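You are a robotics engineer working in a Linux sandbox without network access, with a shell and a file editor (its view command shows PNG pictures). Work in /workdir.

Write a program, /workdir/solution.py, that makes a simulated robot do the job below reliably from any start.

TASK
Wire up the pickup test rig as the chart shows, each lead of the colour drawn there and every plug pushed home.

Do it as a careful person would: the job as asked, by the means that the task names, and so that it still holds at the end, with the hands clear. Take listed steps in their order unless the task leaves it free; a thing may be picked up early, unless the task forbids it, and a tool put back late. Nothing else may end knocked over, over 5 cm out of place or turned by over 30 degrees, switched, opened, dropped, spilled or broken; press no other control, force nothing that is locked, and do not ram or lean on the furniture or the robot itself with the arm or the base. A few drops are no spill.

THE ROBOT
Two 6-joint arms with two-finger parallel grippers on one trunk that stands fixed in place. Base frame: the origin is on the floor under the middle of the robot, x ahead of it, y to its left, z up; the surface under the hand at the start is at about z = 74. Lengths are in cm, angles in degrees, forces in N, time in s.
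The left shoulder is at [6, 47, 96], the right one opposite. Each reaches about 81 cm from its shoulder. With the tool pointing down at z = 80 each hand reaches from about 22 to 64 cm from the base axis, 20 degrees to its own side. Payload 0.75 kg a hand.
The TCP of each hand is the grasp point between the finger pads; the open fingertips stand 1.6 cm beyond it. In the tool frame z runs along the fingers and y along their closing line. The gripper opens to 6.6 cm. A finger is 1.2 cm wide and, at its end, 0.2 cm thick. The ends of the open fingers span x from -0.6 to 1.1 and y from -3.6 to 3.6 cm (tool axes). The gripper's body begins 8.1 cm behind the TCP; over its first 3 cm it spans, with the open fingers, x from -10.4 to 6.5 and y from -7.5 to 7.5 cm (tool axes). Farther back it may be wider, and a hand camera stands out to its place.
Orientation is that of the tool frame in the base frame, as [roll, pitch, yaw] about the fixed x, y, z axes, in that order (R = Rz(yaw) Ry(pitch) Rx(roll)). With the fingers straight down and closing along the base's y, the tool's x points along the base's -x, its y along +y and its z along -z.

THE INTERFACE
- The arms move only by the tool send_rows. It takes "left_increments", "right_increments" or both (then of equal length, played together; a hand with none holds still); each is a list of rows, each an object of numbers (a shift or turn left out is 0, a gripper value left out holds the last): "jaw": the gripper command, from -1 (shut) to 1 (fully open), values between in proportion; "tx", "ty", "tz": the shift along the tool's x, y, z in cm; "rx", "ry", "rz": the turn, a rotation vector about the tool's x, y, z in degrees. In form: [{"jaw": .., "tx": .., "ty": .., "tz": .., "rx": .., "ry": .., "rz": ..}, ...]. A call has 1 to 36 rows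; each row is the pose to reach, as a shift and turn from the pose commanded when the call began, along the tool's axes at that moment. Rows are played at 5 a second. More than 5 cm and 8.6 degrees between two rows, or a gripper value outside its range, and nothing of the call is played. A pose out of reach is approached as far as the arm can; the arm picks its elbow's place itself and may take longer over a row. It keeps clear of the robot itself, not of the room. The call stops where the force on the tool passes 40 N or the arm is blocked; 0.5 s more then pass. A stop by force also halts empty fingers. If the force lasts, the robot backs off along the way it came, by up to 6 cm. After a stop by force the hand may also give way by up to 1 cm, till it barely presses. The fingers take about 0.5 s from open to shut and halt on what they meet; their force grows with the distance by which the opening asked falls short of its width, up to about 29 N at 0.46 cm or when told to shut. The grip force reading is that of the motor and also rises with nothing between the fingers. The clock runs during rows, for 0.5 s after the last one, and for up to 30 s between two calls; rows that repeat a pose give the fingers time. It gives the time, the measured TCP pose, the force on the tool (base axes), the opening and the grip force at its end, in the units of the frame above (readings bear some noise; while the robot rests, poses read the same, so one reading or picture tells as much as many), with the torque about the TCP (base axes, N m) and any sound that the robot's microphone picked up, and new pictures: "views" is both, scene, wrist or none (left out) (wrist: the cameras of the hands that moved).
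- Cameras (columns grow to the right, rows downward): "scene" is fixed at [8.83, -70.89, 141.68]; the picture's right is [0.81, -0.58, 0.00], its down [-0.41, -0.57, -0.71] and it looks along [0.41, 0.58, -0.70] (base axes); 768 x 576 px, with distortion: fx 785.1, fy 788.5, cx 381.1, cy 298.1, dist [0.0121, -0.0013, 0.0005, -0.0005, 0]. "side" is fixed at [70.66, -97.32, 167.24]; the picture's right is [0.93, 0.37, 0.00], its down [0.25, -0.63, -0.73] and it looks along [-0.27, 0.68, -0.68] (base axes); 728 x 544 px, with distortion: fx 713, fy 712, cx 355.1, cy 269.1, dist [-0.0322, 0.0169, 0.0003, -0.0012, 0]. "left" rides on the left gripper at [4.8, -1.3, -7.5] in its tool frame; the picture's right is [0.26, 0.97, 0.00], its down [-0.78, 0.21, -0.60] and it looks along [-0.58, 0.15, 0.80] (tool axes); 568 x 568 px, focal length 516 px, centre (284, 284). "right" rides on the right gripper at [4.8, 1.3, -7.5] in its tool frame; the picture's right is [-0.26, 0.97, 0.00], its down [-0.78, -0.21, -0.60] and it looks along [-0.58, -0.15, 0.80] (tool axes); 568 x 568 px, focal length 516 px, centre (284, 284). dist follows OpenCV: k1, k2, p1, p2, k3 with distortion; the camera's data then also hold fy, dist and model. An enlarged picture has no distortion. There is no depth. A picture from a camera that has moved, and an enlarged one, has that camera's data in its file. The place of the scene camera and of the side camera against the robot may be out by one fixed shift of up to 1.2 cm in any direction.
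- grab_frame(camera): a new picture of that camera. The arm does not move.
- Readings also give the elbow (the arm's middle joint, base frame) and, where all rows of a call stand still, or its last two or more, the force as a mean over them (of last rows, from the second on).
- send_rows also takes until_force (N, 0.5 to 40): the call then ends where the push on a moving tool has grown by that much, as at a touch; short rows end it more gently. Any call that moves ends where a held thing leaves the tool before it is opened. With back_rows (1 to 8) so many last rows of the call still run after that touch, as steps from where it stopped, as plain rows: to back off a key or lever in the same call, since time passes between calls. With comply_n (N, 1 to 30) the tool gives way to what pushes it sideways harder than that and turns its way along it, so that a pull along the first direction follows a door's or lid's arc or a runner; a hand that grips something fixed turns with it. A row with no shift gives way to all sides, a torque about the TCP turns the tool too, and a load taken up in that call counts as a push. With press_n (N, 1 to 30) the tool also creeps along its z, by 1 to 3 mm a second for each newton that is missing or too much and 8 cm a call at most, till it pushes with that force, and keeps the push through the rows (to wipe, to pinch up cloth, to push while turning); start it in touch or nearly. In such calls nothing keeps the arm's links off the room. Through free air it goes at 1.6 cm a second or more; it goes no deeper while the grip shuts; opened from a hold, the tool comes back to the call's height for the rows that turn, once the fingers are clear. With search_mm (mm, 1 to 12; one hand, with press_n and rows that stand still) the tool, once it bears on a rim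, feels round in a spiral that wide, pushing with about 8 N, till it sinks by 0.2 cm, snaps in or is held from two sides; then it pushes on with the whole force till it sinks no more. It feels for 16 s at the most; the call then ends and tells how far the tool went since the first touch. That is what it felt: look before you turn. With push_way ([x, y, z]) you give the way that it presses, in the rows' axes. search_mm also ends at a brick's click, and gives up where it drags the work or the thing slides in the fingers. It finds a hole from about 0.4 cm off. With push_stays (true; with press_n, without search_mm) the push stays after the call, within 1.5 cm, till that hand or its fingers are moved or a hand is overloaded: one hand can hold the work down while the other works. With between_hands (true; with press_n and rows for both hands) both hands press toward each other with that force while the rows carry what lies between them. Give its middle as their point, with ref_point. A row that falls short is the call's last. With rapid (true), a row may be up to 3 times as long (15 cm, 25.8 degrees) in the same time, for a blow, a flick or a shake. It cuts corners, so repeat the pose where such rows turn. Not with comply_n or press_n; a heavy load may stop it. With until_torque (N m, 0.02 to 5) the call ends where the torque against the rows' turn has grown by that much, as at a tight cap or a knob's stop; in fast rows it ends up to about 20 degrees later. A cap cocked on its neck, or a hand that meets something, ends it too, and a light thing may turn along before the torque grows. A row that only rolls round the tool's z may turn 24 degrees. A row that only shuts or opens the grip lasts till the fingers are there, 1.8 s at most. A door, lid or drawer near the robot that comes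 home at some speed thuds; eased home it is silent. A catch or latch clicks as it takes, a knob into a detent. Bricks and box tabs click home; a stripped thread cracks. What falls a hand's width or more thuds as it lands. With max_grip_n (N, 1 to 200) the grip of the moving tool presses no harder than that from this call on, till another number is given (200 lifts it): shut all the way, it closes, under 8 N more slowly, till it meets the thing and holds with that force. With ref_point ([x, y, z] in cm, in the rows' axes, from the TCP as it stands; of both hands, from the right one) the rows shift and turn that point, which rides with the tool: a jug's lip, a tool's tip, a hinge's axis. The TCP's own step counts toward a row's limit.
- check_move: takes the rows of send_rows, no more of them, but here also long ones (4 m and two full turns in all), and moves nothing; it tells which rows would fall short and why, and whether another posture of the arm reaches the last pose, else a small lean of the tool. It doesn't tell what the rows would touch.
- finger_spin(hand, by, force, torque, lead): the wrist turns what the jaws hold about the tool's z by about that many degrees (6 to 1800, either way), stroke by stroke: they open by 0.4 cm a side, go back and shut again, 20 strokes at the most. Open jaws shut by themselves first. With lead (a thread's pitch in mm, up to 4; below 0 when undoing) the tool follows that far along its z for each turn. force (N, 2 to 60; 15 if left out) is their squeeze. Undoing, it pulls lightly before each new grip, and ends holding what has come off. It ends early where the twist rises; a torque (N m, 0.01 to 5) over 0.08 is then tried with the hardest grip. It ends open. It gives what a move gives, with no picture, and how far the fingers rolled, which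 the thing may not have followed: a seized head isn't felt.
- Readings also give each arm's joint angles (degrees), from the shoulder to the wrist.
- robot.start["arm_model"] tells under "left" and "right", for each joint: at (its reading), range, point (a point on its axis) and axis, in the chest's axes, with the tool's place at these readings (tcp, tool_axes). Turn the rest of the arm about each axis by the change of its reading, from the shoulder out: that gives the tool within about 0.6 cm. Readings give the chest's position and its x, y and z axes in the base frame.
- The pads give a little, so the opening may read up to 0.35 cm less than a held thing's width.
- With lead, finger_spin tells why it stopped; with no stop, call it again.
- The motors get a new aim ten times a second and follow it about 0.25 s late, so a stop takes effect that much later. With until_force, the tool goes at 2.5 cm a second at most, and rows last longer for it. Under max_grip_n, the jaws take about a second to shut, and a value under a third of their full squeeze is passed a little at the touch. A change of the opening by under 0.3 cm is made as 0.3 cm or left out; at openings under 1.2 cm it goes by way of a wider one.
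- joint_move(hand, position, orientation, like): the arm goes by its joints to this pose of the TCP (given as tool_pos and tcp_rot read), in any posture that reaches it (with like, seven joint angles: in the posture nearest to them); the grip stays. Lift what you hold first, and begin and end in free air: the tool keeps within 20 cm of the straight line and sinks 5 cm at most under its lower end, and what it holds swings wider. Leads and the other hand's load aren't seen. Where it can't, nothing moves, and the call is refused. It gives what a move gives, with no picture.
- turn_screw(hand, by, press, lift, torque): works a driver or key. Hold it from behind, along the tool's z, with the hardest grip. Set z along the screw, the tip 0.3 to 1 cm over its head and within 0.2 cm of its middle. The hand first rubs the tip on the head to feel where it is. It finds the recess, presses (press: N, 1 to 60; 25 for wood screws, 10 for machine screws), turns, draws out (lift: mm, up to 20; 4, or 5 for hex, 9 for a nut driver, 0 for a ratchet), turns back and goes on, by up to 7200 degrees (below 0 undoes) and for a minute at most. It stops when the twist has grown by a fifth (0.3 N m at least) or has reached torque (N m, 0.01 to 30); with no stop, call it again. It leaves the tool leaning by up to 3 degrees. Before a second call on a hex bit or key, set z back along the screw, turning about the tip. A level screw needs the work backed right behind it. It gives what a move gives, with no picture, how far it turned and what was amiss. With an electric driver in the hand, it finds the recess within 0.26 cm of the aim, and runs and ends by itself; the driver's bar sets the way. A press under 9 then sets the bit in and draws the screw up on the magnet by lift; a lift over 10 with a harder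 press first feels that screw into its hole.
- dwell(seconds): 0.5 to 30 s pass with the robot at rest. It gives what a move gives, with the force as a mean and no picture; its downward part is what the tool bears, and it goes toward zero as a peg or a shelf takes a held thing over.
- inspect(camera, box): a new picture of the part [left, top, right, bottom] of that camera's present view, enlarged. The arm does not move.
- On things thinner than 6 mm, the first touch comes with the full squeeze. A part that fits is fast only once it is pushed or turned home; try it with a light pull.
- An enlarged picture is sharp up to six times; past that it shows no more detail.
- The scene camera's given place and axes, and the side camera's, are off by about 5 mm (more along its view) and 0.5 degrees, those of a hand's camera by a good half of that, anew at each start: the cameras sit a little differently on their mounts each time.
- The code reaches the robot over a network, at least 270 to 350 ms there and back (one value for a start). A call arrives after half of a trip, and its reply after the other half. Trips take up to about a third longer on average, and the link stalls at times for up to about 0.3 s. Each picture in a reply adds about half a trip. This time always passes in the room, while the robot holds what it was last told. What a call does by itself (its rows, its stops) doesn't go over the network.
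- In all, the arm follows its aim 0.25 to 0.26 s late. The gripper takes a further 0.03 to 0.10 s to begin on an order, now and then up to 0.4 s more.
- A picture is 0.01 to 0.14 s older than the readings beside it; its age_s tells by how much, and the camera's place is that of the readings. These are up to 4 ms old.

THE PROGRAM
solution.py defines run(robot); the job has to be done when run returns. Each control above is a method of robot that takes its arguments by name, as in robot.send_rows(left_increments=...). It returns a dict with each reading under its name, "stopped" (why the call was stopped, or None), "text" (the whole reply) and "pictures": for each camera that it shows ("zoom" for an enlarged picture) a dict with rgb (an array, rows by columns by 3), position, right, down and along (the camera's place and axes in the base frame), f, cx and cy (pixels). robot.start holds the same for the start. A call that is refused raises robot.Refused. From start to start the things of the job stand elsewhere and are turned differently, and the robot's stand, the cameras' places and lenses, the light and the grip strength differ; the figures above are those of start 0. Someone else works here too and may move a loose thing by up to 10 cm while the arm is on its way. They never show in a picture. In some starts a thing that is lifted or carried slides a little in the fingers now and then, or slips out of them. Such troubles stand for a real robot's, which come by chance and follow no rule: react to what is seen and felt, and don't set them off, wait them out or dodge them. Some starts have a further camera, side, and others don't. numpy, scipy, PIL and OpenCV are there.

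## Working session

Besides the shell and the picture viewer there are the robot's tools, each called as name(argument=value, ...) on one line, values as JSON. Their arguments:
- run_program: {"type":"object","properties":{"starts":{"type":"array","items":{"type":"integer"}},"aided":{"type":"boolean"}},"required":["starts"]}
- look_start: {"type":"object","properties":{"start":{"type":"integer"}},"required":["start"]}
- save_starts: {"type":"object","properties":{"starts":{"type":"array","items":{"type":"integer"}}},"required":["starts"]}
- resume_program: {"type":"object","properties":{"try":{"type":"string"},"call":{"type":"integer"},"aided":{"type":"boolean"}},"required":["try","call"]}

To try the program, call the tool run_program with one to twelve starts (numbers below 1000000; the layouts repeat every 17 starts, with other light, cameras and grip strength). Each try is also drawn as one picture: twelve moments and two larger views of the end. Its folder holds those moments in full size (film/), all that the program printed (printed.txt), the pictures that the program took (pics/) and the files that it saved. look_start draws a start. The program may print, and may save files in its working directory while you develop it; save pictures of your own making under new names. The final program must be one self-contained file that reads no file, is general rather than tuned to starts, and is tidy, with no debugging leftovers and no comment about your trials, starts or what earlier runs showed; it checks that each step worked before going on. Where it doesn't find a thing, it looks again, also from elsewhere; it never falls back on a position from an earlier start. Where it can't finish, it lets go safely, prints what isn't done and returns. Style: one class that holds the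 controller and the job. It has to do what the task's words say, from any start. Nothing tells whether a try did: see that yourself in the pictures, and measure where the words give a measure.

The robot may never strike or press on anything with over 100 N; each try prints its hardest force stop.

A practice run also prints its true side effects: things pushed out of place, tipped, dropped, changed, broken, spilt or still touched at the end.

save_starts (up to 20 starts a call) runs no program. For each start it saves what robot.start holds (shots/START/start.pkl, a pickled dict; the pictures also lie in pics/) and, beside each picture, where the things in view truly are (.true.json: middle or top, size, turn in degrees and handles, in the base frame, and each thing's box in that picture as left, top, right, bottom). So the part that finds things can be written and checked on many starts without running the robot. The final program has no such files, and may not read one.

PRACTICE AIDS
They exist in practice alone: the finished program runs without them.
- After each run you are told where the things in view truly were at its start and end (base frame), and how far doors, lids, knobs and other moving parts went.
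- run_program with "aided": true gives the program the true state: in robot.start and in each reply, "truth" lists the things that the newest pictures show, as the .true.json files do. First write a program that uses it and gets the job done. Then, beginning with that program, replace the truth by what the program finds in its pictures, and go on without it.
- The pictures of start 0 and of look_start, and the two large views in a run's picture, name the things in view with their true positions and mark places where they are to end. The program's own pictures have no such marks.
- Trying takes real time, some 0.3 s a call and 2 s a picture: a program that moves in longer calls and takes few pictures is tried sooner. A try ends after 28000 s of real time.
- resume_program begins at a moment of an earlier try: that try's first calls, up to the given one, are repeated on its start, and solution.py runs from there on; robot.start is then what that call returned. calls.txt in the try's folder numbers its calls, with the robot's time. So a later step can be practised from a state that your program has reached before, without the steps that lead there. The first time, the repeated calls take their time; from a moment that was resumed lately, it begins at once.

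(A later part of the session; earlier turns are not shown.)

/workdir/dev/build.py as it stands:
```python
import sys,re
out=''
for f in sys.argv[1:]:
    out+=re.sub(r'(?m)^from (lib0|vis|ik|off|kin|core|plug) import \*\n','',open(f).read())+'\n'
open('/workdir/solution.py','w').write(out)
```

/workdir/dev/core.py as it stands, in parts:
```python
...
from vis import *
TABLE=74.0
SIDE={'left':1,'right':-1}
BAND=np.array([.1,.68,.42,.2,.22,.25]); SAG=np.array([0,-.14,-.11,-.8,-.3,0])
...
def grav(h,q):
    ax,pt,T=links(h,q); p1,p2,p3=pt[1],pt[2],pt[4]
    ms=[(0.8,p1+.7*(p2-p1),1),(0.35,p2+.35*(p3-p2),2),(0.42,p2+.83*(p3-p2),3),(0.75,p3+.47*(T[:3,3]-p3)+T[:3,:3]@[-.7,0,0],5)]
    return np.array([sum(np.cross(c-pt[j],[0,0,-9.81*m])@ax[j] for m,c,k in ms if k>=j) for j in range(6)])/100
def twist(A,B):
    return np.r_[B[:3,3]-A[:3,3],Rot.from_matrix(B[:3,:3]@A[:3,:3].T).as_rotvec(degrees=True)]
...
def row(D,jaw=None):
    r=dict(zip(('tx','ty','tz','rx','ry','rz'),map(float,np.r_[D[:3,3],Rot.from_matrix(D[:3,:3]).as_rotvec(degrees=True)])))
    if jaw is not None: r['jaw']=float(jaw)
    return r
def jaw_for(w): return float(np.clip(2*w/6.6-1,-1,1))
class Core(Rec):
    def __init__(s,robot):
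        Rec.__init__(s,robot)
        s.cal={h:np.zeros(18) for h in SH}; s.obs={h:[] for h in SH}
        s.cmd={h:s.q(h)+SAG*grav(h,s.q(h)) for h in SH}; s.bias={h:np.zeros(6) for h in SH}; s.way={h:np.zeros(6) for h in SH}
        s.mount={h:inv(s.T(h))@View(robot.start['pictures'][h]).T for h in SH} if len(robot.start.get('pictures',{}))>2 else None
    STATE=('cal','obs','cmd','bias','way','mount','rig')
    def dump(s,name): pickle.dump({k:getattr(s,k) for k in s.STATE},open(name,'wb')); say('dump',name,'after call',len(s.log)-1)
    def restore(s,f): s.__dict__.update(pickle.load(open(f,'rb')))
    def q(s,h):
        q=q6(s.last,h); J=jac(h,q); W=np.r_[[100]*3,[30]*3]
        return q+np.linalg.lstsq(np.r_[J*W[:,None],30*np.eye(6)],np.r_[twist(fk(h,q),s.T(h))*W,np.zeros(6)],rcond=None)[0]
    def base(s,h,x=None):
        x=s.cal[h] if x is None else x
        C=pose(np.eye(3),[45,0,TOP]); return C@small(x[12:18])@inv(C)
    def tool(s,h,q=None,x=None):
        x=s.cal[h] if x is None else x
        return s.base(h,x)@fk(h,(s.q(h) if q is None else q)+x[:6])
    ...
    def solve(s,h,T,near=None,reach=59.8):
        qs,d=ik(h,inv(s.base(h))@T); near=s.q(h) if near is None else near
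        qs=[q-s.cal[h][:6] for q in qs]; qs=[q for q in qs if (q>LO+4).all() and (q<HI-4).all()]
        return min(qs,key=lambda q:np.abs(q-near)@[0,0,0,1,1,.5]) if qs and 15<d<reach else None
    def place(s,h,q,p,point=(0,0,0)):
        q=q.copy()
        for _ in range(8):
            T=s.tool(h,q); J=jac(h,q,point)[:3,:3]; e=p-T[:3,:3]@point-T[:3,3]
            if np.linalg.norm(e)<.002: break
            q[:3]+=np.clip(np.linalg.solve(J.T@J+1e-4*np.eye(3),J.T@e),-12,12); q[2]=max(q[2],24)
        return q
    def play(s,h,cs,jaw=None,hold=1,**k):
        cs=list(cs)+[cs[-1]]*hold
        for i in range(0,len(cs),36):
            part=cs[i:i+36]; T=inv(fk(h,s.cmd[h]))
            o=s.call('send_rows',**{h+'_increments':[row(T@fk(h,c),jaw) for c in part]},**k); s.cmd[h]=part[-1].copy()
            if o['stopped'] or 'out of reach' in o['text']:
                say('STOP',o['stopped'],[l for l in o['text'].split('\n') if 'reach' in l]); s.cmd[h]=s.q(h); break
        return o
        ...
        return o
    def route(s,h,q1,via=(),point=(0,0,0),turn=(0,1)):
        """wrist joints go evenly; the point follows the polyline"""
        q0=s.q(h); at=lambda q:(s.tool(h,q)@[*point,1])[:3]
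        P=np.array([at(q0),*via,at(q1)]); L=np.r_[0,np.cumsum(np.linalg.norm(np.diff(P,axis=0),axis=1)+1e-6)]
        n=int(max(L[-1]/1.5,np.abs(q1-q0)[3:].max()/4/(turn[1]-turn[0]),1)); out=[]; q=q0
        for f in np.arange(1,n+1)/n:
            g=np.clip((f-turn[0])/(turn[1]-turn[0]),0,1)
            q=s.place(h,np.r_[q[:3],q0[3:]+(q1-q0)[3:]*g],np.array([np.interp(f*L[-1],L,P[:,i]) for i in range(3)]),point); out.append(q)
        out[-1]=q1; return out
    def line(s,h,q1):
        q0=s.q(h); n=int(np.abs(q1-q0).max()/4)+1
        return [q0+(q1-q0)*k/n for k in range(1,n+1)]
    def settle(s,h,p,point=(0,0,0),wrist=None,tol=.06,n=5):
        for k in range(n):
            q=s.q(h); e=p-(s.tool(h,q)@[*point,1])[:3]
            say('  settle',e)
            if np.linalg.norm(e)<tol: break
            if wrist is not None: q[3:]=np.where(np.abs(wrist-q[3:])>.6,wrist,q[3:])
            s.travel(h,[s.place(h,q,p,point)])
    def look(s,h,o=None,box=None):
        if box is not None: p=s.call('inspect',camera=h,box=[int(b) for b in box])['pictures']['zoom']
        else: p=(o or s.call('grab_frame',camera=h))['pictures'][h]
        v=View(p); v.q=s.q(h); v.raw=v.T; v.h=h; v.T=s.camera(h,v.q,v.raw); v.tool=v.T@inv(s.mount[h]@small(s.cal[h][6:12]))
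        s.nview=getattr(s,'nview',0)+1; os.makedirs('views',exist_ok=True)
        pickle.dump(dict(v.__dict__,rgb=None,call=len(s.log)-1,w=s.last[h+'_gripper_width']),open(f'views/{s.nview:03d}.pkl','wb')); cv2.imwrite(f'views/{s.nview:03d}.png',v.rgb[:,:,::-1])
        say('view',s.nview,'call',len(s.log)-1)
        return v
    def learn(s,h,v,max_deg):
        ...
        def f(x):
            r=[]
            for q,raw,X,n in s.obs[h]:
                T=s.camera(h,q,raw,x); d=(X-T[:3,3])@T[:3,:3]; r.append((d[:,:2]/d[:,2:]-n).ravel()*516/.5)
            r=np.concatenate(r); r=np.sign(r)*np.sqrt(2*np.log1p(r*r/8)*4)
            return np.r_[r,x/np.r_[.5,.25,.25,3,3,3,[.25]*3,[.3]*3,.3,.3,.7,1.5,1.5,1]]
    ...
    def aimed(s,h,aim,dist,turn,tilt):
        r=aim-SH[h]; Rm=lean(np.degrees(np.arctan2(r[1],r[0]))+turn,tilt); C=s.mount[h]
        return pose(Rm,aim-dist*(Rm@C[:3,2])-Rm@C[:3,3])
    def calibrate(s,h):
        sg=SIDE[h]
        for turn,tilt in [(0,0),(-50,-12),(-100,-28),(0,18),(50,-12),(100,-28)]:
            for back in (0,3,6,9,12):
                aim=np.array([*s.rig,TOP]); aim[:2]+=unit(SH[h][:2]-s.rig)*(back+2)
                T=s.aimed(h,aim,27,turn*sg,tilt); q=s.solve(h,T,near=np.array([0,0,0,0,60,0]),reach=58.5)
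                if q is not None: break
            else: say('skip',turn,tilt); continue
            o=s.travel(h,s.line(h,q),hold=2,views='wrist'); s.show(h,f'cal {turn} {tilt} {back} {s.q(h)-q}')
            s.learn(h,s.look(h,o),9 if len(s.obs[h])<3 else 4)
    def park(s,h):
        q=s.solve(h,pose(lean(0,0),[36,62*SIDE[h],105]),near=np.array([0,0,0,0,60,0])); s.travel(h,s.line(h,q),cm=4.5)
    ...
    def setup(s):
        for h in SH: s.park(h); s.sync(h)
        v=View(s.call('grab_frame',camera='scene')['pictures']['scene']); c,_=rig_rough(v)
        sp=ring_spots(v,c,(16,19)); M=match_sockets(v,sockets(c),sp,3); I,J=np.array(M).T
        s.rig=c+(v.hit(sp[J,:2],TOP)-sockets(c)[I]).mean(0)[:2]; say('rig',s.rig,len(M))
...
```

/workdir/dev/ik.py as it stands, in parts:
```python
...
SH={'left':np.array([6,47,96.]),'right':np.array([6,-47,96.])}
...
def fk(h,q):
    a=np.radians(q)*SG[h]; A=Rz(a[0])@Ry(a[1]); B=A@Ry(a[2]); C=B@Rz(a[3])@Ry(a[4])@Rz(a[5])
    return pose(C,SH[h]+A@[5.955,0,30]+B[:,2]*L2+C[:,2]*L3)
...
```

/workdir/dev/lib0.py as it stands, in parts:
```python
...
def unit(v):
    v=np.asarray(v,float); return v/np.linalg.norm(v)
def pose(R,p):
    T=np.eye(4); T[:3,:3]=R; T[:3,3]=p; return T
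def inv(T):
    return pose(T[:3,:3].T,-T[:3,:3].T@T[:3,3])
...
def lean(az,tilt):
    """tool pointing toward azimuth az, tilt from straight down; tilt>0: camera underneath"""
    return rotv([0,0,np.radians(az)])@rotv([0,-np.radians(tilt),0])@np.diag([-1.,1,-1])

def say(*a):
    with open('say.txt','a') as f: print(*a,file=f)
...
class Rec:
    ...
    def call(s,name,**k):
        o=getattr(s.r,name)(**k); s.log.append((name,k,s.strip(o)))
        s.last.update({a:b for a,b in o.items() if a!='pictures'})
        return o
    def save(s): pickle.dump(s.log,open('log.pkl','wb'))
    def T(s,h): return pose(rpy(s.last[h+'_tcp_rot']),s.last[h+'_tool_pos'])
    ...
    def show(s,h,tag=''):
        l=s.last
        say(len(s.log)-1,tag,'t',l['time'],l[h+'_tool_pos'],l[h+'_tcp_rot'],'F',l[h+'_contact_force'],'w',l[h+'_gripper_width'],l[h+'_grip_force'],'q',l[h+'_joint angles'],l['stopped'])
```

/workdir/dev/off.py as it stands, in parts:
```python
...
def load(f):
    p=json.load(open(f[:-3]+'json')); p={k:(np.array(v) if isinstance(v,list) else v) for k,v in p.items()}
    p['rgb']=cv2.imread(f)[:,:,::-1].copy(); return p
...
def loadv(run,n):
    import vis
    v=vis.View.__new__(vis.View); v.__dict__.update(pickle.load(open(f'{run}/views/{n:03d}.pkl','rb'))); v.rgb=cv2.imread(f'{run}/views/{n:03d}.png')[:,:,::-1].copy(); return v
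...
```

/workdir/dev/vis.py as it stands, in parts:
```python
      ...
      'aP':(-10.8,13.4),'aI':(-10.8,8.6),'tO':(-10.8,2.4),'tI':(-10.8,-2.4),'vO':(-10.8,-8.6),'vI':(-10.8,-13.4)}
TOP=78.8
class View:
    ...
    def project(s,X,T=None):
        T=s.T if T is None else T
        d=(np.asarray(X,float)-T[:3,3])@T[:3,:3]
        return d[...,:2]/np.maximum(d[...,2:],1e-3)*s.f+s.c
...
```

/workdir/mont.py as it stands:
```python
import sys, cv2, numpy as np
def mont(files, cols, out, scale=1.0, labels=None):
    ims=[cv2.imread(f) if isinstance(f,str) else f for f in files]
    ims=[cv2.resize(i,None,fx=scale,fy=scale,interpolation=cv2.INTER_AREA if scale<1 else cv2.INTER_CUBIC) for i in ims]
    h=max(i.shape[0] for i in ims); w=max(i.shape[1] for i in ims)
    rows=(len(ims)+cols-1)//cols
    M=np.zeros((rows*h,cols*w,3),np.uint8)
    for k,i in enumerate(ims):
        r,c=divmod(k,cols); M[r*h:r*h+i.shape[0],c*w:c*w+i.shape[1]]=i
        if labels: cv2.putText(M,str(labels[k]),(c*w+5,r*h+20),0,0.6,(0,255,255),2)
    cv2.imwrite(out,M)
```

View /workdir/view/a.png

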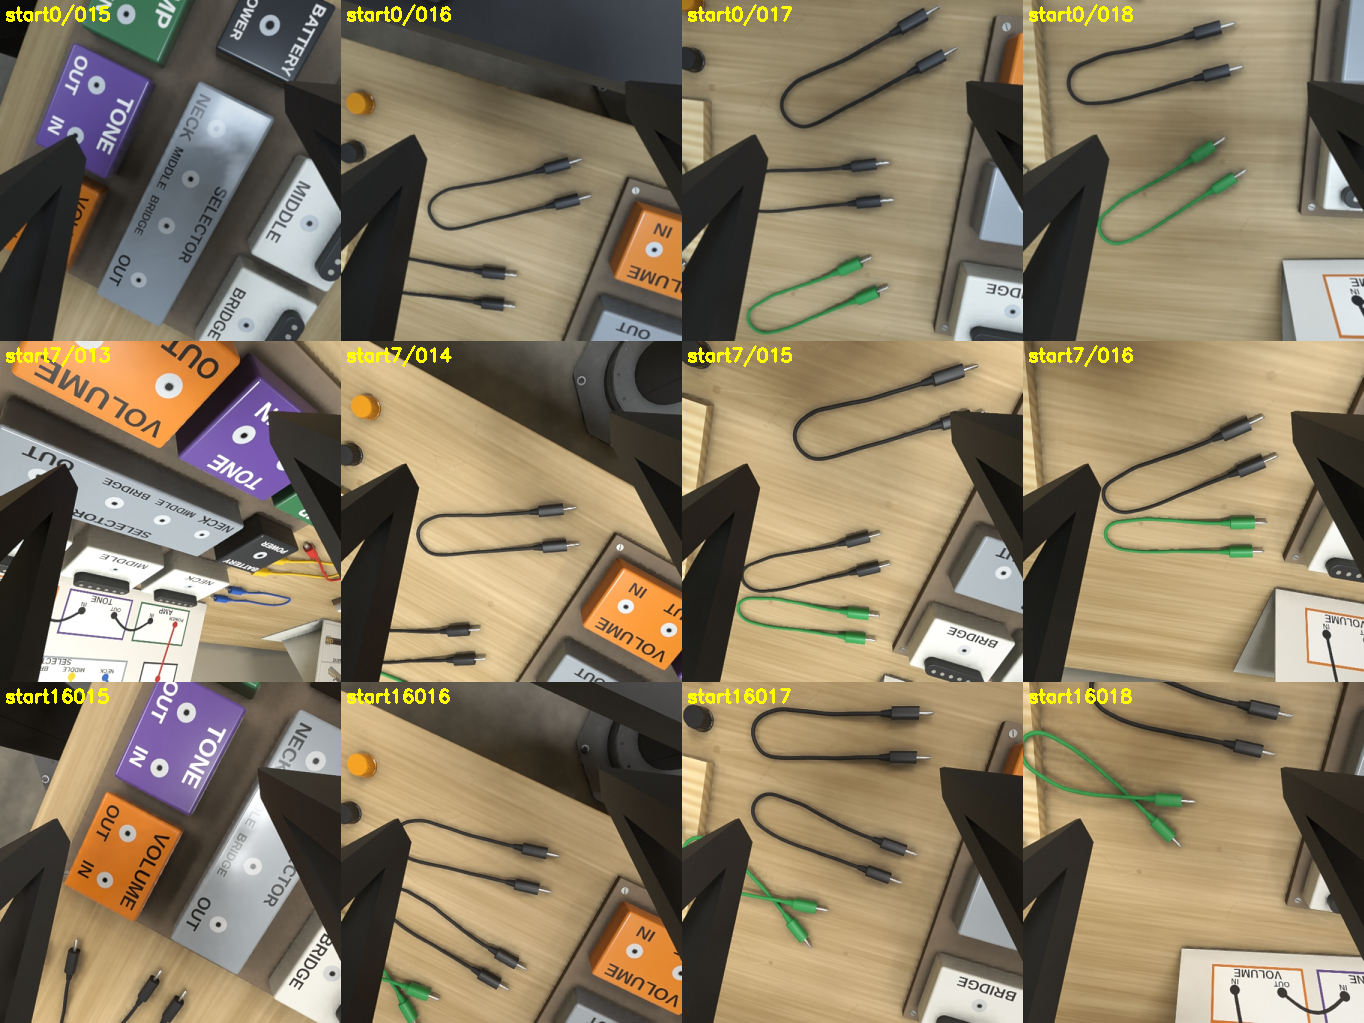

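```bash
cd /workdir/dev; cp plug.py plug_old.py; cat > plug.py <<'E'
from vis import *
def ramp(x,a,b): return np.clip((x-a)/(b-a),0,1)
def paint(L,colour):
    """L: log colour less that of the wood"""
    u=L[...,0]-L[...,1]; w=L[...,2]-L[...,1]
    if colour=='red': return ramp(u,.25,.6)*ramp(w,-.35,-.05)
    if colour=='yellow': return ramp(w,-.2,-.5)*ramp(np.abs(u),.36,.24)
    if colour=='green': return ramp(u,-.3,-.6)*ramp(w,.55,.3)
    if colour=='blue': return ramp(w,.6,.85)*ramp(u,-.25,-.5)
    return ramp(L[...,1],-.2,-.5)*ramp(np.abs(u+.15),.4,.25)*np.maximum(ramp(w,.12,.25),ramp(L[...,1],-1,-1.4))*ramp(w,.85,.65)
def wood_colour(im):
    L=np.log(im.reshape(-1,3)+4.); u=L[:,0]-L[:,1]; w=L[:,2]-L[:,1]
    m=(u>.02)&(u<.35)&(w<-.12)&(w>-.75)&(L[:,1]>np.log(85))
    return np.median(L[m],0) if m.sum()>50 else np.log([175.,150,105])
def clear_of_fingers(v):
    m=np.ones(v.rgb.shape[:2],np.uint8)
    for sg in (-1,1):
        P=[(x,sg*(v.w/2+y),z) for z,xs,ys in ((1.7,(-.4,.45),(-.08,.35)),(-1.5,(-1,1.3),(-.08,1.3)),(-5,(-1.6,2.2),(-.08,3.5))) for x in xs for y in ys]
        cv2.fillConvexPoly(m,cv2.convexHull(v.project(np.array(P)@v.tool[:3,:3].T+v.tool[:3,3]).astype(np.int32)),0)
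    return m
def layers(v,colour,wood,blur,fingers=True):
    L=np.log(cv2.GaussianBlur(v.rgb.astype(np.float32),(0,0),blur)+4)-wood.astype(np.float32)
    seen=clear_of_fingers(v) if fingers else np.ones(L.shape[:2])
    return np.dstack([L,paint(L,colour),seen]).astype(np.float32)
def outline(colour):
    """rows: along, across, radius of the rim (0 on a flank), outward along, outward across, group"""
    pin,r=(1.0,.275) if colour=='red' else (1.4,.175); rows=[]
    for sg in (-1,1):
        rows+=[(a,sg*.6,0,0,sg,(sg+1)//2) for a in np.linspace(-1.1,1.1,6)]
        rows+=[(1.3,sg*b,.6,1,0,2) for b in (.36,.48)]+[(-1.3,sg*.48,.6,-1,0,3)]
        rows+=[(a,sg*b,0,0,sg,3) for a,b in ((-1.7,.32),(-2.1,.29))]
        rows+=[(1.3+pin*f,sg*r,0,0,sg,4) for f in (.35,.55,.75)]+[(1.3+pin,sg*r*.3,r*.6,1,0,4)]
    return np.array(rows)
INSIDE=np.array([(a,b) for a in (-1,-.35,.35,1) for b in (-.4,0,.4)]+[(-1.6,0),(-2,0),(-2.5,0)])
def sample(im,uv):
    uv=uv.astype(np.float32)
    return np.concatenate([cv2.remap(im,p[...,0],p[...,1],cv2.INTER_LINEAR) if im.shape[2]<5 else
        np.dstack([cv2.remap(np.ascontiguousarray(im[...,:4]),p[...,0],p[...,1],cv2.INTER_LINEAR),cv2.remap(np.ascontiguousarray(im[...,4]),p[...,0],p[...,1],cv2.INTER_LINEAR)]) for p in np.array_split(uv,len(uv)//30000+1)])
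def units(a): return a/np.linalg.norm(a,axis=-1,keepdims=True)
def likeness(views,ims,colour,C,A,band,parts=False):
    """how well plugs with middles C and axes A (toward the pin) fit the pictures"""
    a,b,rim,da,db,group=outline(colour).T; G=(group[:,None]==np.arange(5)).astype(float)
    fill=n_fill=edge=n_edge=0
    for v,im in zip(views,ims):
        S=units(np.cross(A,v.T[:3,3]-C)); N=np.cross(S,A)
        facing=np.sign(((v.T[:3,3]-C)[:,None]-a[:,None]*A[:,None])@A[:,:,None])[...,0]
        c=-da*facing*np.sqrt(np.maximum(rim**2-b**2,0))
        at=lambda a,b,c=np.zeros(1):sample(im,v.project(C[:,None]+a[...,None]*A[:,None]+b[...,None]*S[:,None]+c[...,None]*N[:,None]))
        p=at(*INSIDE.T); fill=fill+(p[...,3]*p[...,4]).sum(1); n_fill=n_fill+p[...,4].sum(1)
        i,o=at(a-band*da,b-band*db,c),at(a+band*da,b+band*db,c); w=i[...,4]*o[...,4]
        d=np.linalg.norm(i[...,:3]-o[...,:3],axis=-1)
        edge=edge+(w*d/(d+.3))@G; n_edge=n_edge+w@G
    fill=fill/(n_fill+1); edge=(edge+.1)/(n_edge+.5)
    return np.c_[fill,edge] if parts else fill*np.exp(np.log(edge).mean(1))
def polish(score,C,A,moves,size,rounds=4):
    """pattern search; moves: rows of shift and change of axis"""
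    D=np.array(np.meshgrid(*[(0,-1,1)]*len(moves))).reshape(len(moves),-1).T@moves
    for _ in range(40):
        Cs,As=C+size*D[:,:3],units(A+size*D[:,3:]); sc=score(Cs,As); k=sc.argmax(); C,A=Cs[k],As[k]
        if k==0:
            size/=2; rounds-=1
            if not rounds: break
    return C,A,sc[k]
def find_plugs(views,colour,wood,points,axes,moves,least=.3,most=6):
    depth=[np.median(np.linalg.norm(points-v.T[:3,3],axis=1)) for v in views]
    ims=[layers(v,colour,wood,max(.05*v.f[0]/d,.7)) for v,d in zip(views,depth)]
    fill=seen=0
    for v,im,d in zip(views,ims,depth):
        p=sample(cv2.GaussianBlur(im[...,3:],(0,0),.2*v.f[0]/d),v.project(points)[:,None])[:,0]; k=p[:,1]>.9; fill=fill+p[:,0]*k; seen=seen+k
    points=points[(fill>.6*seen)&(seen>0)]
    if not len(points): return []
    sc=np.array([likeness(views,ims,colour,points,np.tile(a,(len(points),1)),.22) for a in axes]); best=sc.max(0); out=[]
    for _ in range(most):
        k=best.argmax()
        if best[k]<least*.7: break
        A=axes[sc[:,k].argmax()]; C,A,q=polish(lambda C,A:likeness(views,ims,colour,C,A,.1),points[k],A,moves(A),.12)
        best[(np.linalg.norm(points-C,axis=1)<1.1)|(np.linalg.norm(points-points[k],axis=1)<.8)]=0
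        if q>least and all(np.linalg.norm(C-p[0])>.9 for p in out): out.append((C,A,q))
    return sorted(out,key=lambda p:-p[2])
def grid(centre,half,step):
    return np.stack(np.meshgrid(*[c+np.arange(-(h//step),h//step+1)*step for c,h in zip(centre,half)]),-1).reshape(-1,3)
def flat_moves(A): return np.array([[1,0,0,0,0,0],[0,1,0,0,0,0],[0,0,0,-A[1]*.6,A[0]*.6,0]])
def free_moves(A):
    U=np.linalg.svd(A[None])[2][1:]; return np.r_[np.eye(3,6),np.c_[0*U,.6*U]]
FLAT=np.array([[np.cos(a),np.sin(a),0] for a in np.radians(np.arange(0,360,15))])
def draw(v,im,C,A,colour,sc=1):
    a,b,rim,da,db,group=outline(colour).T; S=unit(np.cross(A,v.T[:3,3]-C)); N=np.cross(S,A)
    c=-da*np.sign((v.T[:3,3]-C-a[:,None]*A)@A)*np.sqrt(np.maximum(rim**2-b**2,0))
    for p in v.project(C+a[:,None]*A+b[:,None]*S+c[:,None]*N): cv2.circle(im,tuple(((p+.5)*sc*16-8).astype(int)),14,(255,0,255),-1,cv2.LINE_AA,4)
E
cat > m11.py <<'E'
from off import *
from plug import *
out=[]
for n in (0,7,16):
    run=f'/workdir/runs/006_start{n}'; rig=pickle.load(open(run+'/state.pkl','rb'))['rig']; N=len(glob.glob(run+'/views/*.png'))
    for h,ks,cols in (('left',(7,8,9),('blue','yellow','red','black')),('right',(N-2,N-1,N),('green','black'))):
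        vs=[loadv(run,k) for k in ks]; wood=wood_colour(np.array([v.rgb for v in vs])); ims=[v.rgb.copy() for v in vs]
        for v,im in zip(vs,ims): im[clear_of_fingers(v)==0]//=2; im[clear_of_fingers(v)==0]+=np.uint8([60,0,0])
        for col in cols:
            t=time.time(); P=find_plugs(vs,col,wood,grid([rig[0],rig[1]+(31 if h=='left' else -31),74.6],(27,12,0),.3),FLAT,flat_moves,most=8)
            print(n,col,round(time.time()-t,1),' '.join(f'({C[0]:.1f},{C[1]:.1f},{np.degrees(np.arctan2(A[1],A[0])):.0f},{q:.2f})' for C,A,q in P))
            for C,A,q in P:
                for v,im in zip(vs,ims): draw(v,im,C,A,col)
        out+=[im[:,:,::-1] for im in ims[:2]]
mont(out,4,'/workdir/view/a.png',.65)
E
python3 m11.py
```

```text
0 blue 2.1 (56.8,16.1,-94,0.51) (52.7,16.5,-94,0.49)
0 yellow 3.8 (47.6,17.9,-114,0.56) (43.8,19.3,-111,0.55) (47.9,18.8,77,0.38)
0 red 3.0 (33.6,17.3,-103,0.56) (37.5,16.5,-102,0.53) (37.7,17.7,77,0.33)
0 black 3.6 (21.8,15.9,-87,0.56) (25.8,16.1,-88,0.54) (18.3,15.7,-74,0.41) (53.3,34.2,-146,0.35) (25.8,17.0,97,0.35) (18.4,17.7,-97,0.31) (17.4,16.4,-34,0.31)
0 green 2.6 (54.3,-31.7,127,0.58) (50.9,-34.1,127,0.56) (51.7,-34.9,-42,0.32) (55.0,-32.6,-42,0.31)
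0 black 3.4 (28.4,-28.7,124,0.51) (43.2,-32.8,105,0.49) (25.0,-30.9,125,0.48) (39.2,-33.8,105,0.47) (17.8,-27.8,-122,0.41)
7 blue 1.8 (70.3,35.5,-83,0.56) (66.3,35.1,-84,0.55) (70.2,36.7,107,0.31) (66.0,36.2,112,0.30)
7 yellow 2.9 (59.0,32.6,-77,0.57) (55.0,31.4,-73,0.56) (54.7,32.3,117,0.33)
7 red 3.3 (47.0,35.3,-108,0.53) (50.7,33.8,-107,0.51)
7 black 2.9 (41.3,38.5,-67,0.54) (37.6,36.8,-66,0.50) (23.8,29.9,-22,0.44) (25.7,28.2,119,0.38) (24.9,29.3,136,0.37) (24.3,28.4,7,0.35)
7 green 3.2 (64.5,-13.4,103,0.59) (68.5,-12.4,103,0.59) (64.7,-14.3,-88,0.44)
7 black 3.4 (36.1,-14.7,127,0.62) (54.7,-16.9,126,0.60) (58.0,-14.5,126,0.59) (39.4,-12.4,129,0.53) (58.5,-15.4,-65,0.41) (24.2,-17.1,-96,0.39) (36.8,-15.5,-46,0.38) (23.9,-14.6,-115,0.38)
16 blue 2.0 (63.2,26.3,-106,0.56) (59.3,27.5,-106,0.55)
16 yellow 2.9 (50.2,24.6,-91,0.52) (54.3,24.5,-91,0.51) (50.3,25.8,81,0.33) (54.3,25.7,78,0.31)
16 red 2.9 (41.7,24.6,-95,0.50) (45.8,24.3,-95,0.47) (46.0,25.6,77,0.31)
16 black 2.9 (34.1,28.6,-81,0.45) (30.1,28.0,-81,0.45) (18.4,21.5,94,0.37) (21.2,23.6,-26,0.37) (20.1,24.0,3,0.37) (18.9,23.8,29,0.35) (18.8,22.7,147,0.35) (19.8,25.4,-30,0.30)
16 green 3.2 (55.9,-29.8,53,0.58) (52.7,-29.5,96,0.53) (54.7,-31.0,-146,0.39) (53.0,-31.3,-75,0.36) (53.8,-31.9,-132,0.32) (53.0,-32.8,64,0.31)
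16 black 3.3 (46.8,-22.6,85,0.59) (43.4,-21.8,85,0.55) (34.6,-23.4,105,0.54) (30.6,-24.3,106,0.50) (18.8,-19.5,-87,0.40) (18.5,-21.7,-146,0.39) (21.8,-22.2,48,0.38) (18.4,-23.0,-32,0.36)
```

View /workdir/view/a.png

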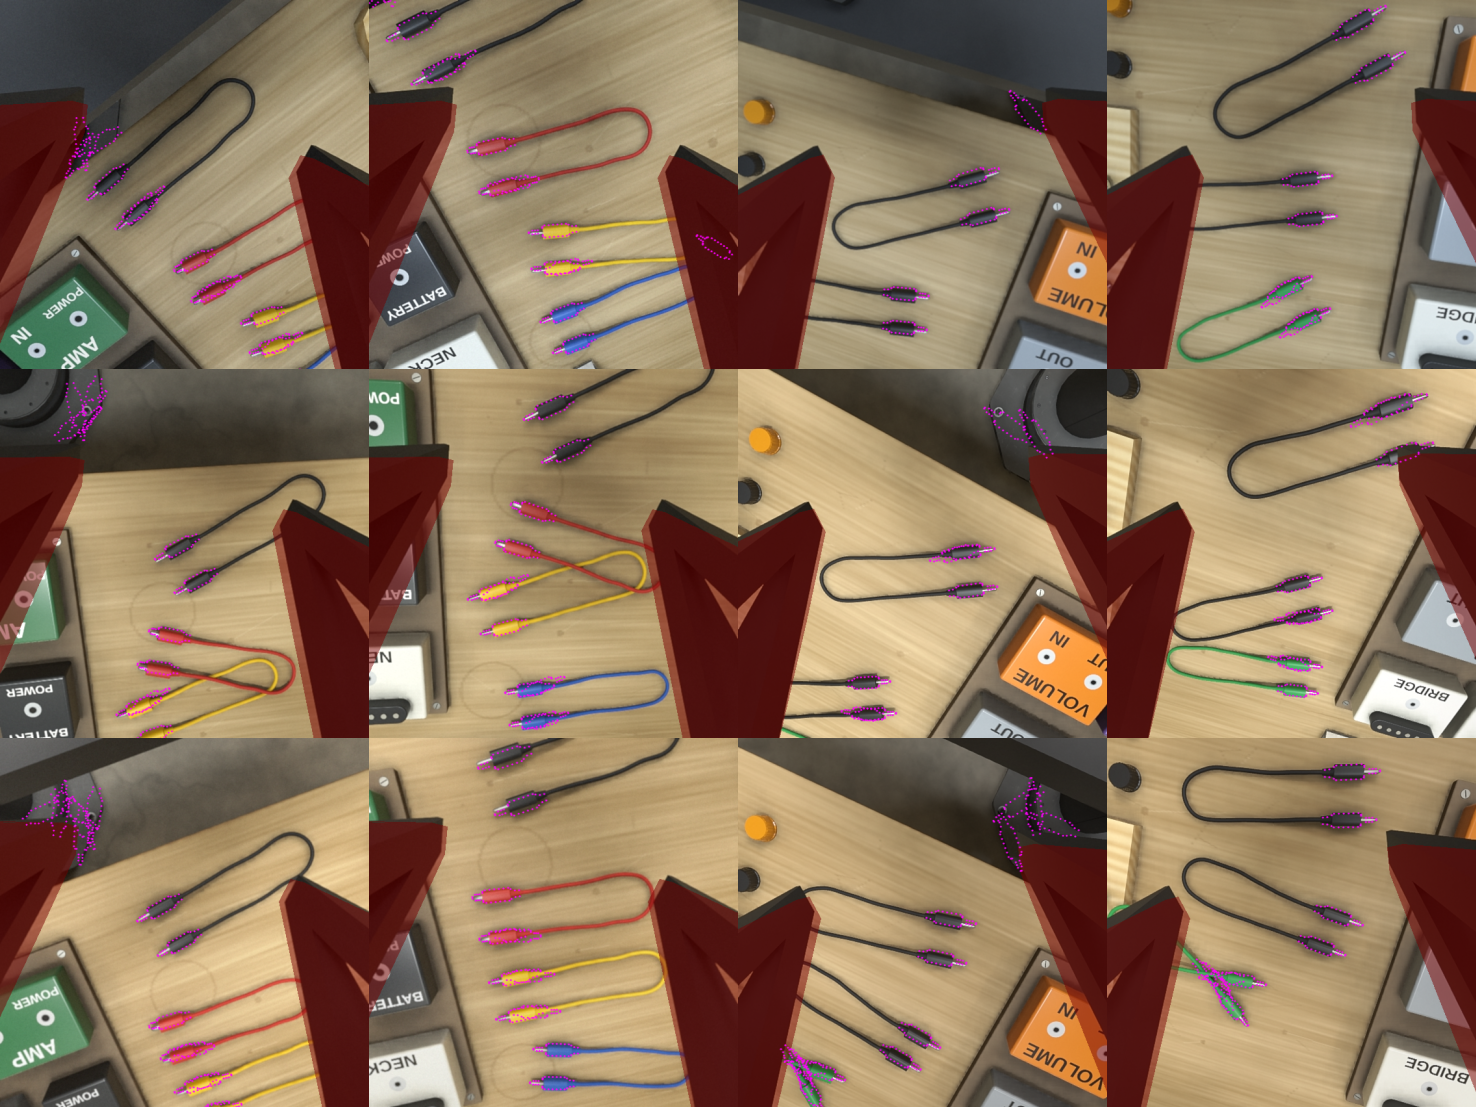

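```bash
cd /workdir/dev; cat > m12.py <<'E'
from off import *
from plug import *
for n in (0,7,16):
    run=f'/workdir/runs/006_start{n}'; st=pickle.load(open(run+'/state.pkl','rb')); rig=st['rig']; N=len(glob.glob(run+'/views/*.png'))
    print(n,rig,[st['cal'][h][12:] for h in st['cal']])
    tr=[t for f in glob.glob(f'/workdir/shots/{n}/pics/*.true.json') for t in (lambda j:j if isinstance(j,list) else j.get('things',j))(json.load(open(f)))]
    if n==0: print(tr[0],{t['name'] for t in tr})
    M=np.array([t['middle'] for t in tr if 'plug' in t['name']])
    for h,ks,cols in (('left',(7,8,9),('yellow','red','black')),('right',(N-2,N-1,N),('green','black'))):
        vs=[loadv(run,k) for k in ks]; wood=wood_colour(np.array([v.rgb for v in vs]))
        for col in cols:
            P=find_plugs(vs,col,wood,grid([rig[0],rig[1]+(31 if h=='left' else -31),74.9],(27,12,0),.4),FLAT,lambda A:np.r_[flat_moves(A),[[0,0,1,0,0,0]]],least=.5,most=4)
            print(' ',col,' '.join(f'{C-M[np.linalg.norm(M-C,axis=1).argmin()]} {q:.2f}' for C,A,q in P))
E
python3 m12.py
```

```text
0 [40.225 -6.774] [array([ 0.104, -0.132, -0.464, -1.486, -0.845,  0.523]), array([-0.132, -0.139, -0.263, -0.698, -0.413,  0.659])]
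{'name': 'blue lead', 'centre': [56.1, 25.7, 74.3], 'corners': [[53.5, 18.9, 74.6], [57.5, 18.6, 74.6], [58.0, 31.5, 74.2], [55.2, 31.5, 74.2]], 'top_z': 74.6, 'box': [483, 186, 519, 223]} {'green lead', 'black plug', 'yellow plug', 'green plug', 'blue plug', 'yellow lead', 'black lead', 'blue lead', 'red lead', 'red plug'}Traceback (most recent call last):
  File "/workdir/dev/m12.py", line 8, in <module>
    M=np.array([t['middle'] for t in tr if 'plug' in t['name']])
                ~^^^^^^^^^^
KeyError: 'middle'
```

```bash
cd /workdir/dev; sed -i "s/t\['middle'\]/t['centre']/; s/print(tr\[0\].*/print([t for t in tr if 'plug' in t['name']][0])/" m12.py; python3 m12.py
```

```text
0 [40.225 -6.774] [array([ 0.104, -0.132, -0.464, -1.486, -0.845,  0.523]), array([-0.132, -0.139, -0.263, -0.698, -0.413,  0.659])]
{'name': 'blue plug', 'centre': [57.3, 16.3, 74.6], 'size': [1.2, 1.2, 5.0], 'yaw': 131.0, 'tilt': 90, 'foot_top_z': [74.0, 75.2], 'box': [494, 222, 504, 238]}
  yellow [-0.81  -0.034  0.6  ] 0.65 [-0.875 -0.084  0.57 ] 0.64
  red [-0.915 -0.244  0.555] 0.63 [-0.955 -0.249  0.54 ] 0.61
  black [-0.905 -0.109  0.6  ] 0.72 [-0.905 -0.019  0.57 ] 0.70
  green [-0.825 -0.529  0.525] 0.63 [-0.9   -0.524  0.51 ] 0.61
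  black [-8.735  0.616  0.615] 0.71 [-12.615  -0.349   0.63 ] 0.69 [-26.6     2.571   0.75 ] 0.69
7 [50.991  9.363] [array([ 0.123,  0.277, -0.35 ,  0.25 ,  0.572,  0.208]), array([ 0.263, -0.007,  0.014, -1.374,  0.549,  0.762])]
  yellow [-0.129  1.128  0.63 ] 0.62 [-0.164  1.103  0.555] 0.62
  red [-0.094  0.883  0.69 ] 0.63 [-0.069  0.898  0.63 ] 0.62
  black [-0.189  1.178  0.72 ] 0.71 [-0.174  1.083  0.66 ] 0.69
  green [0.226 0.758 0.285] 0.59 [0.291 0.758 0.36 ] 0.59
  black [-27.984  -0.577   0.42 ] 0.65 [-6.489 -0.387  0.465] 0.63 [-9.674 -2.742  0.375] 0.61 [-24.709   1.673   0.39 ] 0.56
16 [45.589  1.581] [array([ 0.086, -0.174, -0.319, -0.569, -2.044,  0.664]), array([-0.064,  0.163,  0.74 , -1.226, -0.905,  0.465])]
  yellow [-0.366 -1.669  0.675] 0.59 [-0.336 -1.704  0.585] 0.55
  red [-0.436 -1.924  0.66 ] 0.57 [-0.436 -1.814  0.675] 0.57
  black [-0.341 -1.629  0.72 ] 0.66 [-0.401 -1.649  0.735] 0.64
  green [-0.796 -2.174  0.405] 0.62 [-0.596 -2.209  0.425] 0.62
  black [-6.386  4.696  0.35 ] 0.72 [-22.371   2.946   0.575] 0.71 [-18.506   3.881   0.455] 0.69
```

```bash
cd /workdir/dev; python3 - <<'E'
import json,glob
print({t['centre'][2] for f in glob.glob('/workdir/shots/*/pics/*.true.json') for t in (lambda j:j if isinstance(j,list) else j.get('things',j))(json.load(open(f))) if 'plug' in t['name']})
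E
sed -i 's/^TOP=78.8/TOP=78.2/' vis.py; cp core.py core_old.py
python3 - <<'E'
s=open('core.py').read()
a=s.index('    def play('); b=s.index('    def route(')
s=s[:a]+'''    def play(s,cs,jaw=None,hold=1,**k):
        cs={h:list(c)+[c[-1]]*hold for h,c in cs.items()}
        for i in range(0,len(next(iter(cs.values()))),36):
            o=s.call('send_rows',**{h+'_increments':[row(inv(fk(h,s.cmd[h]))@fk(h,c),jaw) for c in cs[h][i:i+36]] for h in cs},**k)
            o['cut']=bool(o['stopped']) or 'out of reach' in o['text']
            for h in cs: s.cmd[h]=s.q(h) if o['cut'] else cs[h][i:i+36][-1].copy()
            odd=[l for l in o['text'].split('\\n') if not l.startswith(('left','right','time','chest','stops so'))]
            if odd: say('   TEXT',odd)
            if o['cut']: break
        return o
    def pace(s,cs,cm=3.5,deg=7.5):
        """resample the hands' paths, which run in step, into rows"""
        u=np.linspace(0,1,61); at=lambda c,x,xs:np.array([np.interp(x,xs,c[:,j]) for j in range(6)]).T
        cs={h:at(np.array([s.cmd[h],*c]),u,np.linspace(0,1,len(c)+1)) for h,c in cs.items()}; step=np.full(60,1e-6)
        for h,c in cs.items():
            Ts=[fk(h,q) for q in c]; d=np.array([twist(a,b) for a,b in zip(Ts,Ts[1:])])
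            step=np.max([step,np.linalg.norm(d[:,:3],axis=1)/cm,np.linalg.norm(d[:,3:],axis=1)/deg,np.abs(np.diff(c,axis=0)).max(1)/12],0)
        cost=np.r_[0,np.cumsum(step)]; n=int(np.ceil(cost[-1])); x=np.linspace(0,cost[-1],n+1)[1:]
        if n>2: x=np.r_[x[0]/2,x[:-1],(x[-2]+x[-1]*2)/3,x[-1]]
        return {h:at(c,x,cost) for h,c in cs.items()}
    def travel(s,paths,jaw=None,cm=3.5,hold=1,**k):
        cs={}; ways={}; still={}
        for h,qs in paths.items():
            q=s.q(h); way=s.way[h].copy(); prev=q.copy(); cs[h]=[]
            for t in qs:
                d=t-prev; m=np.abs(d)>[.02,.03,.03,.25,.15,.25]; way[m]=np.sign(d[m]); prev[m]=t[m]
                cs[h].append(t+SAG*grav(h,t)+way*BAND+s.bias[h])
            still[h]=prev==q; ways[h]=way
            for c in cs[h]: c[still[h]]=s.cmd[h][still[h]]
        o=s.play(s.pace(cs,cm),jaw,hold,**k)
        for h,qs in paths.items():
            if o['cut']: continue
            q=s.q(h); s.way[h]=ways[h]
            if np.abs(q-qs[-1]).max()>6: say('   POSTURE',h,q,qs[-1])
            else: s.bias[h]=np.where(still[h],s.bias[h],np.clip(s.cmd[h]-q-SAG*grav(h,q)-ways[h]*BAND,-1,1))
        return o
    def at(s,h,point=G): return (s.tool(h)@[*point,1])[:3]
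    def posture(s,h,p,az,tilt,point=G,**k):
        R=lean(az,tilt); return s.solve(h,pose(R,p-R@point),**k)
    def move(s,h,p,az,tilt,via=(),**k):
        q=s.posture(h,p,az,tilt)
        if q is None: raise RuntimeError(f'out of reach {h} {p} {az} {tilt}')
        return s.travel({h:s.route(h,q,via,G)},**k)
    def grip(s,h,width,n=2,**k):
        s.play({h:[s.cmd[h]]},jaw_for(width),n,**k); return s.last[h+'_gripper_width']
'''+s[b:]
s=s.replace("s.travel(h,[s.place(h,q,p,point)])","s.travel({h:[s.place(h,q,p,point)]})").replace("s.travel(h,s.line(h,q),","s.travel({h:s.line(h,q)},")
s=s.replace("TABLE=74.0","TABLE=74.0; G=np.array([.05,0,1.0])")
s=s.replace("v.h=h; ","v.h=h; v.w=s.last[h+'_gripper_width']; ").replace(",w=s.last[h+'_gripper_width'])",")")
s=s.replace("say('  settle',e)\n            if np.linalg.norm(e)<tol: break","es.append(round(float(np.linalg.norm(e)),2))\n            if es[-1]<tol or k==n: break").replace("        for k in range(n):\n            q=s.q(h); e=p","        es=[]\n        for k in range(n+1):\n            q=s.q(h); e=p")
s=s.replace("s.travel({h:[s.place(h,q,p,point)]})\n","s.travel({h:[s.place(h,q,p,point)]})\n        say('  settle',es)\n")
s=s.replace("STATE=('cal','obs','cmd','bias','way','mount','rig')","STATE=('cal','obs','cmd','bias','way','mount','rig','wood','memo')")
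s=s.replace("        s.mount={h:inv","        s.wood={}; s.memo={}\n        s.mount={h:inv")
s=s.replace("        say('view',s.nview,'call',len(s.log)-1)\n","        v.n=s.nview\n")
open('core.py','w').write(s)
s=open('plug.py').read()
s=s.replace("(1.7,(-.4,.45),(-.08,.35)),(-1.5,(-1,1.3),(-.08,1.3)),(-5,(-1.6,2.2),(-.08,3.5))","(1.7,(-.4,.7),(-.04,.35)),(-1.5,(-1,1.55),(-.04,1.3)),(-5,(-1.6,2.4),(-.04,3.5))")
open('plug.py','w').write(s)
E
cat > job.py <<'E'
from core import *
UP=np.array([0,0,1.]); OTHER={'left':'right','right':'left'}; TILT=48
def heading(az): return np.array([np.cos(np.radians(az)),np.sin(np.radians(az)),0])
def azimuth(d): return np.degrees(np.arctan2(d[1],d[0]))
class Fail(Exception): pass
class Job(Core):
    def survey(s,h,dxs=(-13,0,13)):
        vs=[]
        for dx in dxs:
            aim=np.array([s.rig[0]+dx,s.rig[1]+SIDE[h]*27,TABLE])
            for tilt in (-25,-15,-5,5,15):
                q=s.solve(h,s.aimed(h,aim,34,0,tilt),near=np.array([0,0,0,0,60,0]),reach=58.5)
                if q is not None: break
            vs.append(s.look(h,s.travel({h:s.line(h,q)},jaw=1,hold=2,views='wrist')))
        if h not in s.wood: s.wood[h]=wood_colour(np.array([v.rgb for v in vs]))
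        return vs
    def pinch_posture(s,h,C,A,lift=0):
        out=unit((C-SH[h])*[1,1,0])
        for tilt in (0,8,16,24,32):
            z=-UP*np.cos(np.radians(tilt))+out*np.sin(np.radians(tilt)); y=unit(np.cross(z,-A)); R=np.c_[np.cross(y,z),y,z]
            q=s.solve(h,pose(R,C+UP*lift-R@G),near=np.array([0,0,0,0,60,0]),reach=59)
            if q is not None: return q
    def pinch(s,h,colour,C,A):
        for lift in (7,2.5):
            q=s.pinch_posture(h,C,A,lift); s.travel({h:s.route(h,q,[],G)},jaw=jaw_for(3.0)); s.settle(h,C+UP*lift,G,q[3:],.15,2); v=s.look(h)
            P=find_plugs([v],colour,s.wood[h],grid(C,(2,2,0),.2),FLAT,flat_moves); say('  pinch view',v.n,[(p[0]-C,round(p[2],2)) for p in P])
            C,A,_=P[0]
        s.settle(h,C+UP*1,G,None,.1,2); s.settle(h,C+UP*.15,G,None,.15,1); s.show(h,'down')
        w=s.grip(h,0); s.show(h,'closed'); s.look(h)
    def station(s): return np.array([s.rig[0]-8,0,0])
    def hanging(s,h,colour,guess,az,half=(5,5,6),back=8):
        vs=[]
        for side in (-2.5,2.5):
            vs.append(s.look(h,s.move(h,guess-back*heading(az)+side*heading(az+90),az,TILT,jaw=1,hold=3,views='wrist')))
        P=find_plugs(vs,colour,s.wood[h],grid(guess,half,.3),[-UP],free_moves,.2)
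        say('  hanging',[v.n for v in vs],[(p[0]-guess,p[1],round(p[2],2)) for p in P[:3]])
        return P[0][:2]
E
cat > e9.py <<'E'
def run(robot):
    s=Job(robot); s.setup()
    for h in SH: s.calibrate(h); s.survey(h); s.park(h)
    s.dump('state.pkl'); s.save()
E
sed -i 's/(lib0|vis|ik|off|kin|core|plug)/(lib0|vis|ik|off|kin|core|plug|job)/' build.py; cat build.py; python3 build.py lib0.py ik.py vis.py plug.py core.py job.py e9.py
```

```text
{74.6, 74.7}
import sys,re
out=''
for f in sys.argv[1:]:
    out+=re.sub(r'(?m)^from (lib0|vis|ik|off|kin|core|plug|job) import \*\n','',open(f).read())+'\n'
open('/workdir/solution.py','w').write(out)
```

run_program(starts=[0,7])

```text
start 0: the program ran to its end; ended at 90 s after 25 calls; force stops 0; side effects: none; picture: runs/010_start0/film.png
truly, at the start (base frame, cm): blue lead middle [56.1, 25.7, 74.3]; blue plug middle [57.3, 16.3, 74.6], turned 131.0 degrees; blue plug middle [53.3, 16.6, 74.6], turned 42.0 degrees; yellow lead middle [49.8, 27.4, 74.3]; yellow plug middle [48.3, 18.0, 74.6], turned 95.0 degrees; yellow plug middle [44.5, 19.4, 74.6], turned 102.0 degrees; red lead middle [38.0, 26.2, 74.3]; red plug middle [38.4, 16.9, 74.6], turned 130.0 degrees; red plug middle [34.5, 17.6, 74.6], turned 126.0 degrees; black lead middle [24.3, 25.5, 74.3]; black plug middle [26.7, 16.2, 74.6], turned 141.0 degrees; black plug middle [22.7, 16.1, 74.6], turned 122.0 degrees; green lead middle [58.6, -40.0, 74.3]; green plug middle [54.9, -31.2, 74.6], turned 82.0 degrees; green plug middle [51.7, -33.5, 74.6], turned 170.0 degrees; black lead middle [44.2, -41.9, 74.3]
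truly, at the end (base frame, cm): blue lead middle [56.1, 25.7, 74.3]; blue plug middle [57.3, 16.3, 74.6], turned 131.0 degrees; blue plug middle [53.3, 16.6, 74.6], turned 42.0 degrees; yellow lead middle [49.8, 27.4, 74.3]; yellow plug middle [48.3, 18.0, 74.6], turned 95.0 degrees; yellow plug middle [44.5, 19.4, 74.6], turned 102.0 degrees; red lead middle [38.0, 26.2, 74.3]; red plug middle [38.4, 16.9, 74.6], turned 130.0 degrees; red plug middle [34.5, 17.6, 74.6], turned 126.0 degrees; black lead middle [24.3, 25.5, 74.3]; black plug middle [26.7, 16.2, 74.6], turned 141.0 degrees; black plug middle [22.7, 16.1, 74.6], turned 122.0 degrees; green lead middle [58.6, -40.0, 74.3]; green plug middle [54.9, -31.2, 74.6], turned 82.0 degrees; green plug middle [51.7, -33.5, 74.6], turned 170.0 degrees; black lead middle [44.2, -41.9, 74.3]

start 7: the program ran to its end; ended at 78 s after 23 calls; force stops 0; side effects: none; picture: runs/010_start7/film.png
truly, at the start (base frame, cm): blue lead middle [67.1, 43.4, 74.3]; blue plug middle [70.0, 34.3, 74.6], turned 142.0 degrees; blue plug middle [66.1, 33.9, 74.6], turned 53.0 degrees; yellow lead middle [54.4, 39.9, 74.3]; yellow plug middle [58.9, 31.5, 74.6], turned 150.0 degrees; yellow plug middle [55.0, 30.3, 74.6], turned 156.0 degrees; red lead middle [51.8, 42.2, 74.5]; red plug middle [50.7, 32.9, 74.6], turned -174.0 degrees; red plug middle [47.0, 34.4, 74.6], turned 159.0 degrees; black lead middle [35.5, 44.9, 74.3]; black plug middle [41.4, 37.4, 74.6], turned 164.0 degrees; black plug middle [37.8, 35.6, 74.6], turned 145.0 degrees; green lead middle [68.1, -22.8, 74.3]; green plug middle [67.9, -13.3, 74.6], turned 61.0 degrees; green plug middle [64.1, -14.2, 74.6], turned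 148.0 degrees; black lead middle [61.4, -23.9, 74.3]
truly, at the end (base frame, cm): blue lead middle [67.1, 43.4, 74.3]; blue plug middle [70.0, 34.3, 74.6], turned 142.0 degrees; blue plug middle [66.1, 33.9, 74.6], turned 53.0 degrees; yellow lead middle [54.4, 39.9, 74.3]; yellow plug middle [58.9, 31.5, 74.6], turned 150.0 degrees; yellow plug middle [55.0, 30.3, 74.6], turned 156.0 degrees; red lead middle [51.8, 42.2, 74.5]; red plug middle [50.7, 32.9, 74.6], turned -174.0 degrees; red plug middle [47.0, 34.4, 74.6], turned 159.0 degrees; black lead middle [35.5, 44.9, 74.3]; black plug middle [41.4, 37.4, 74.6], turned 164.0 degrees; black plug middle [37.8, 35.6, 74.6], turned 145.0 degrees; green lead middle [68.1, -22.8, 74.3]; green plug middle [67.9, -13.3, 74.6], turned 61.0 degrees; green plug middle [64.1, -14.2, 74.6], turned 148.0 degrees; black lead middle [61.4, -23.9, 74.3]
```

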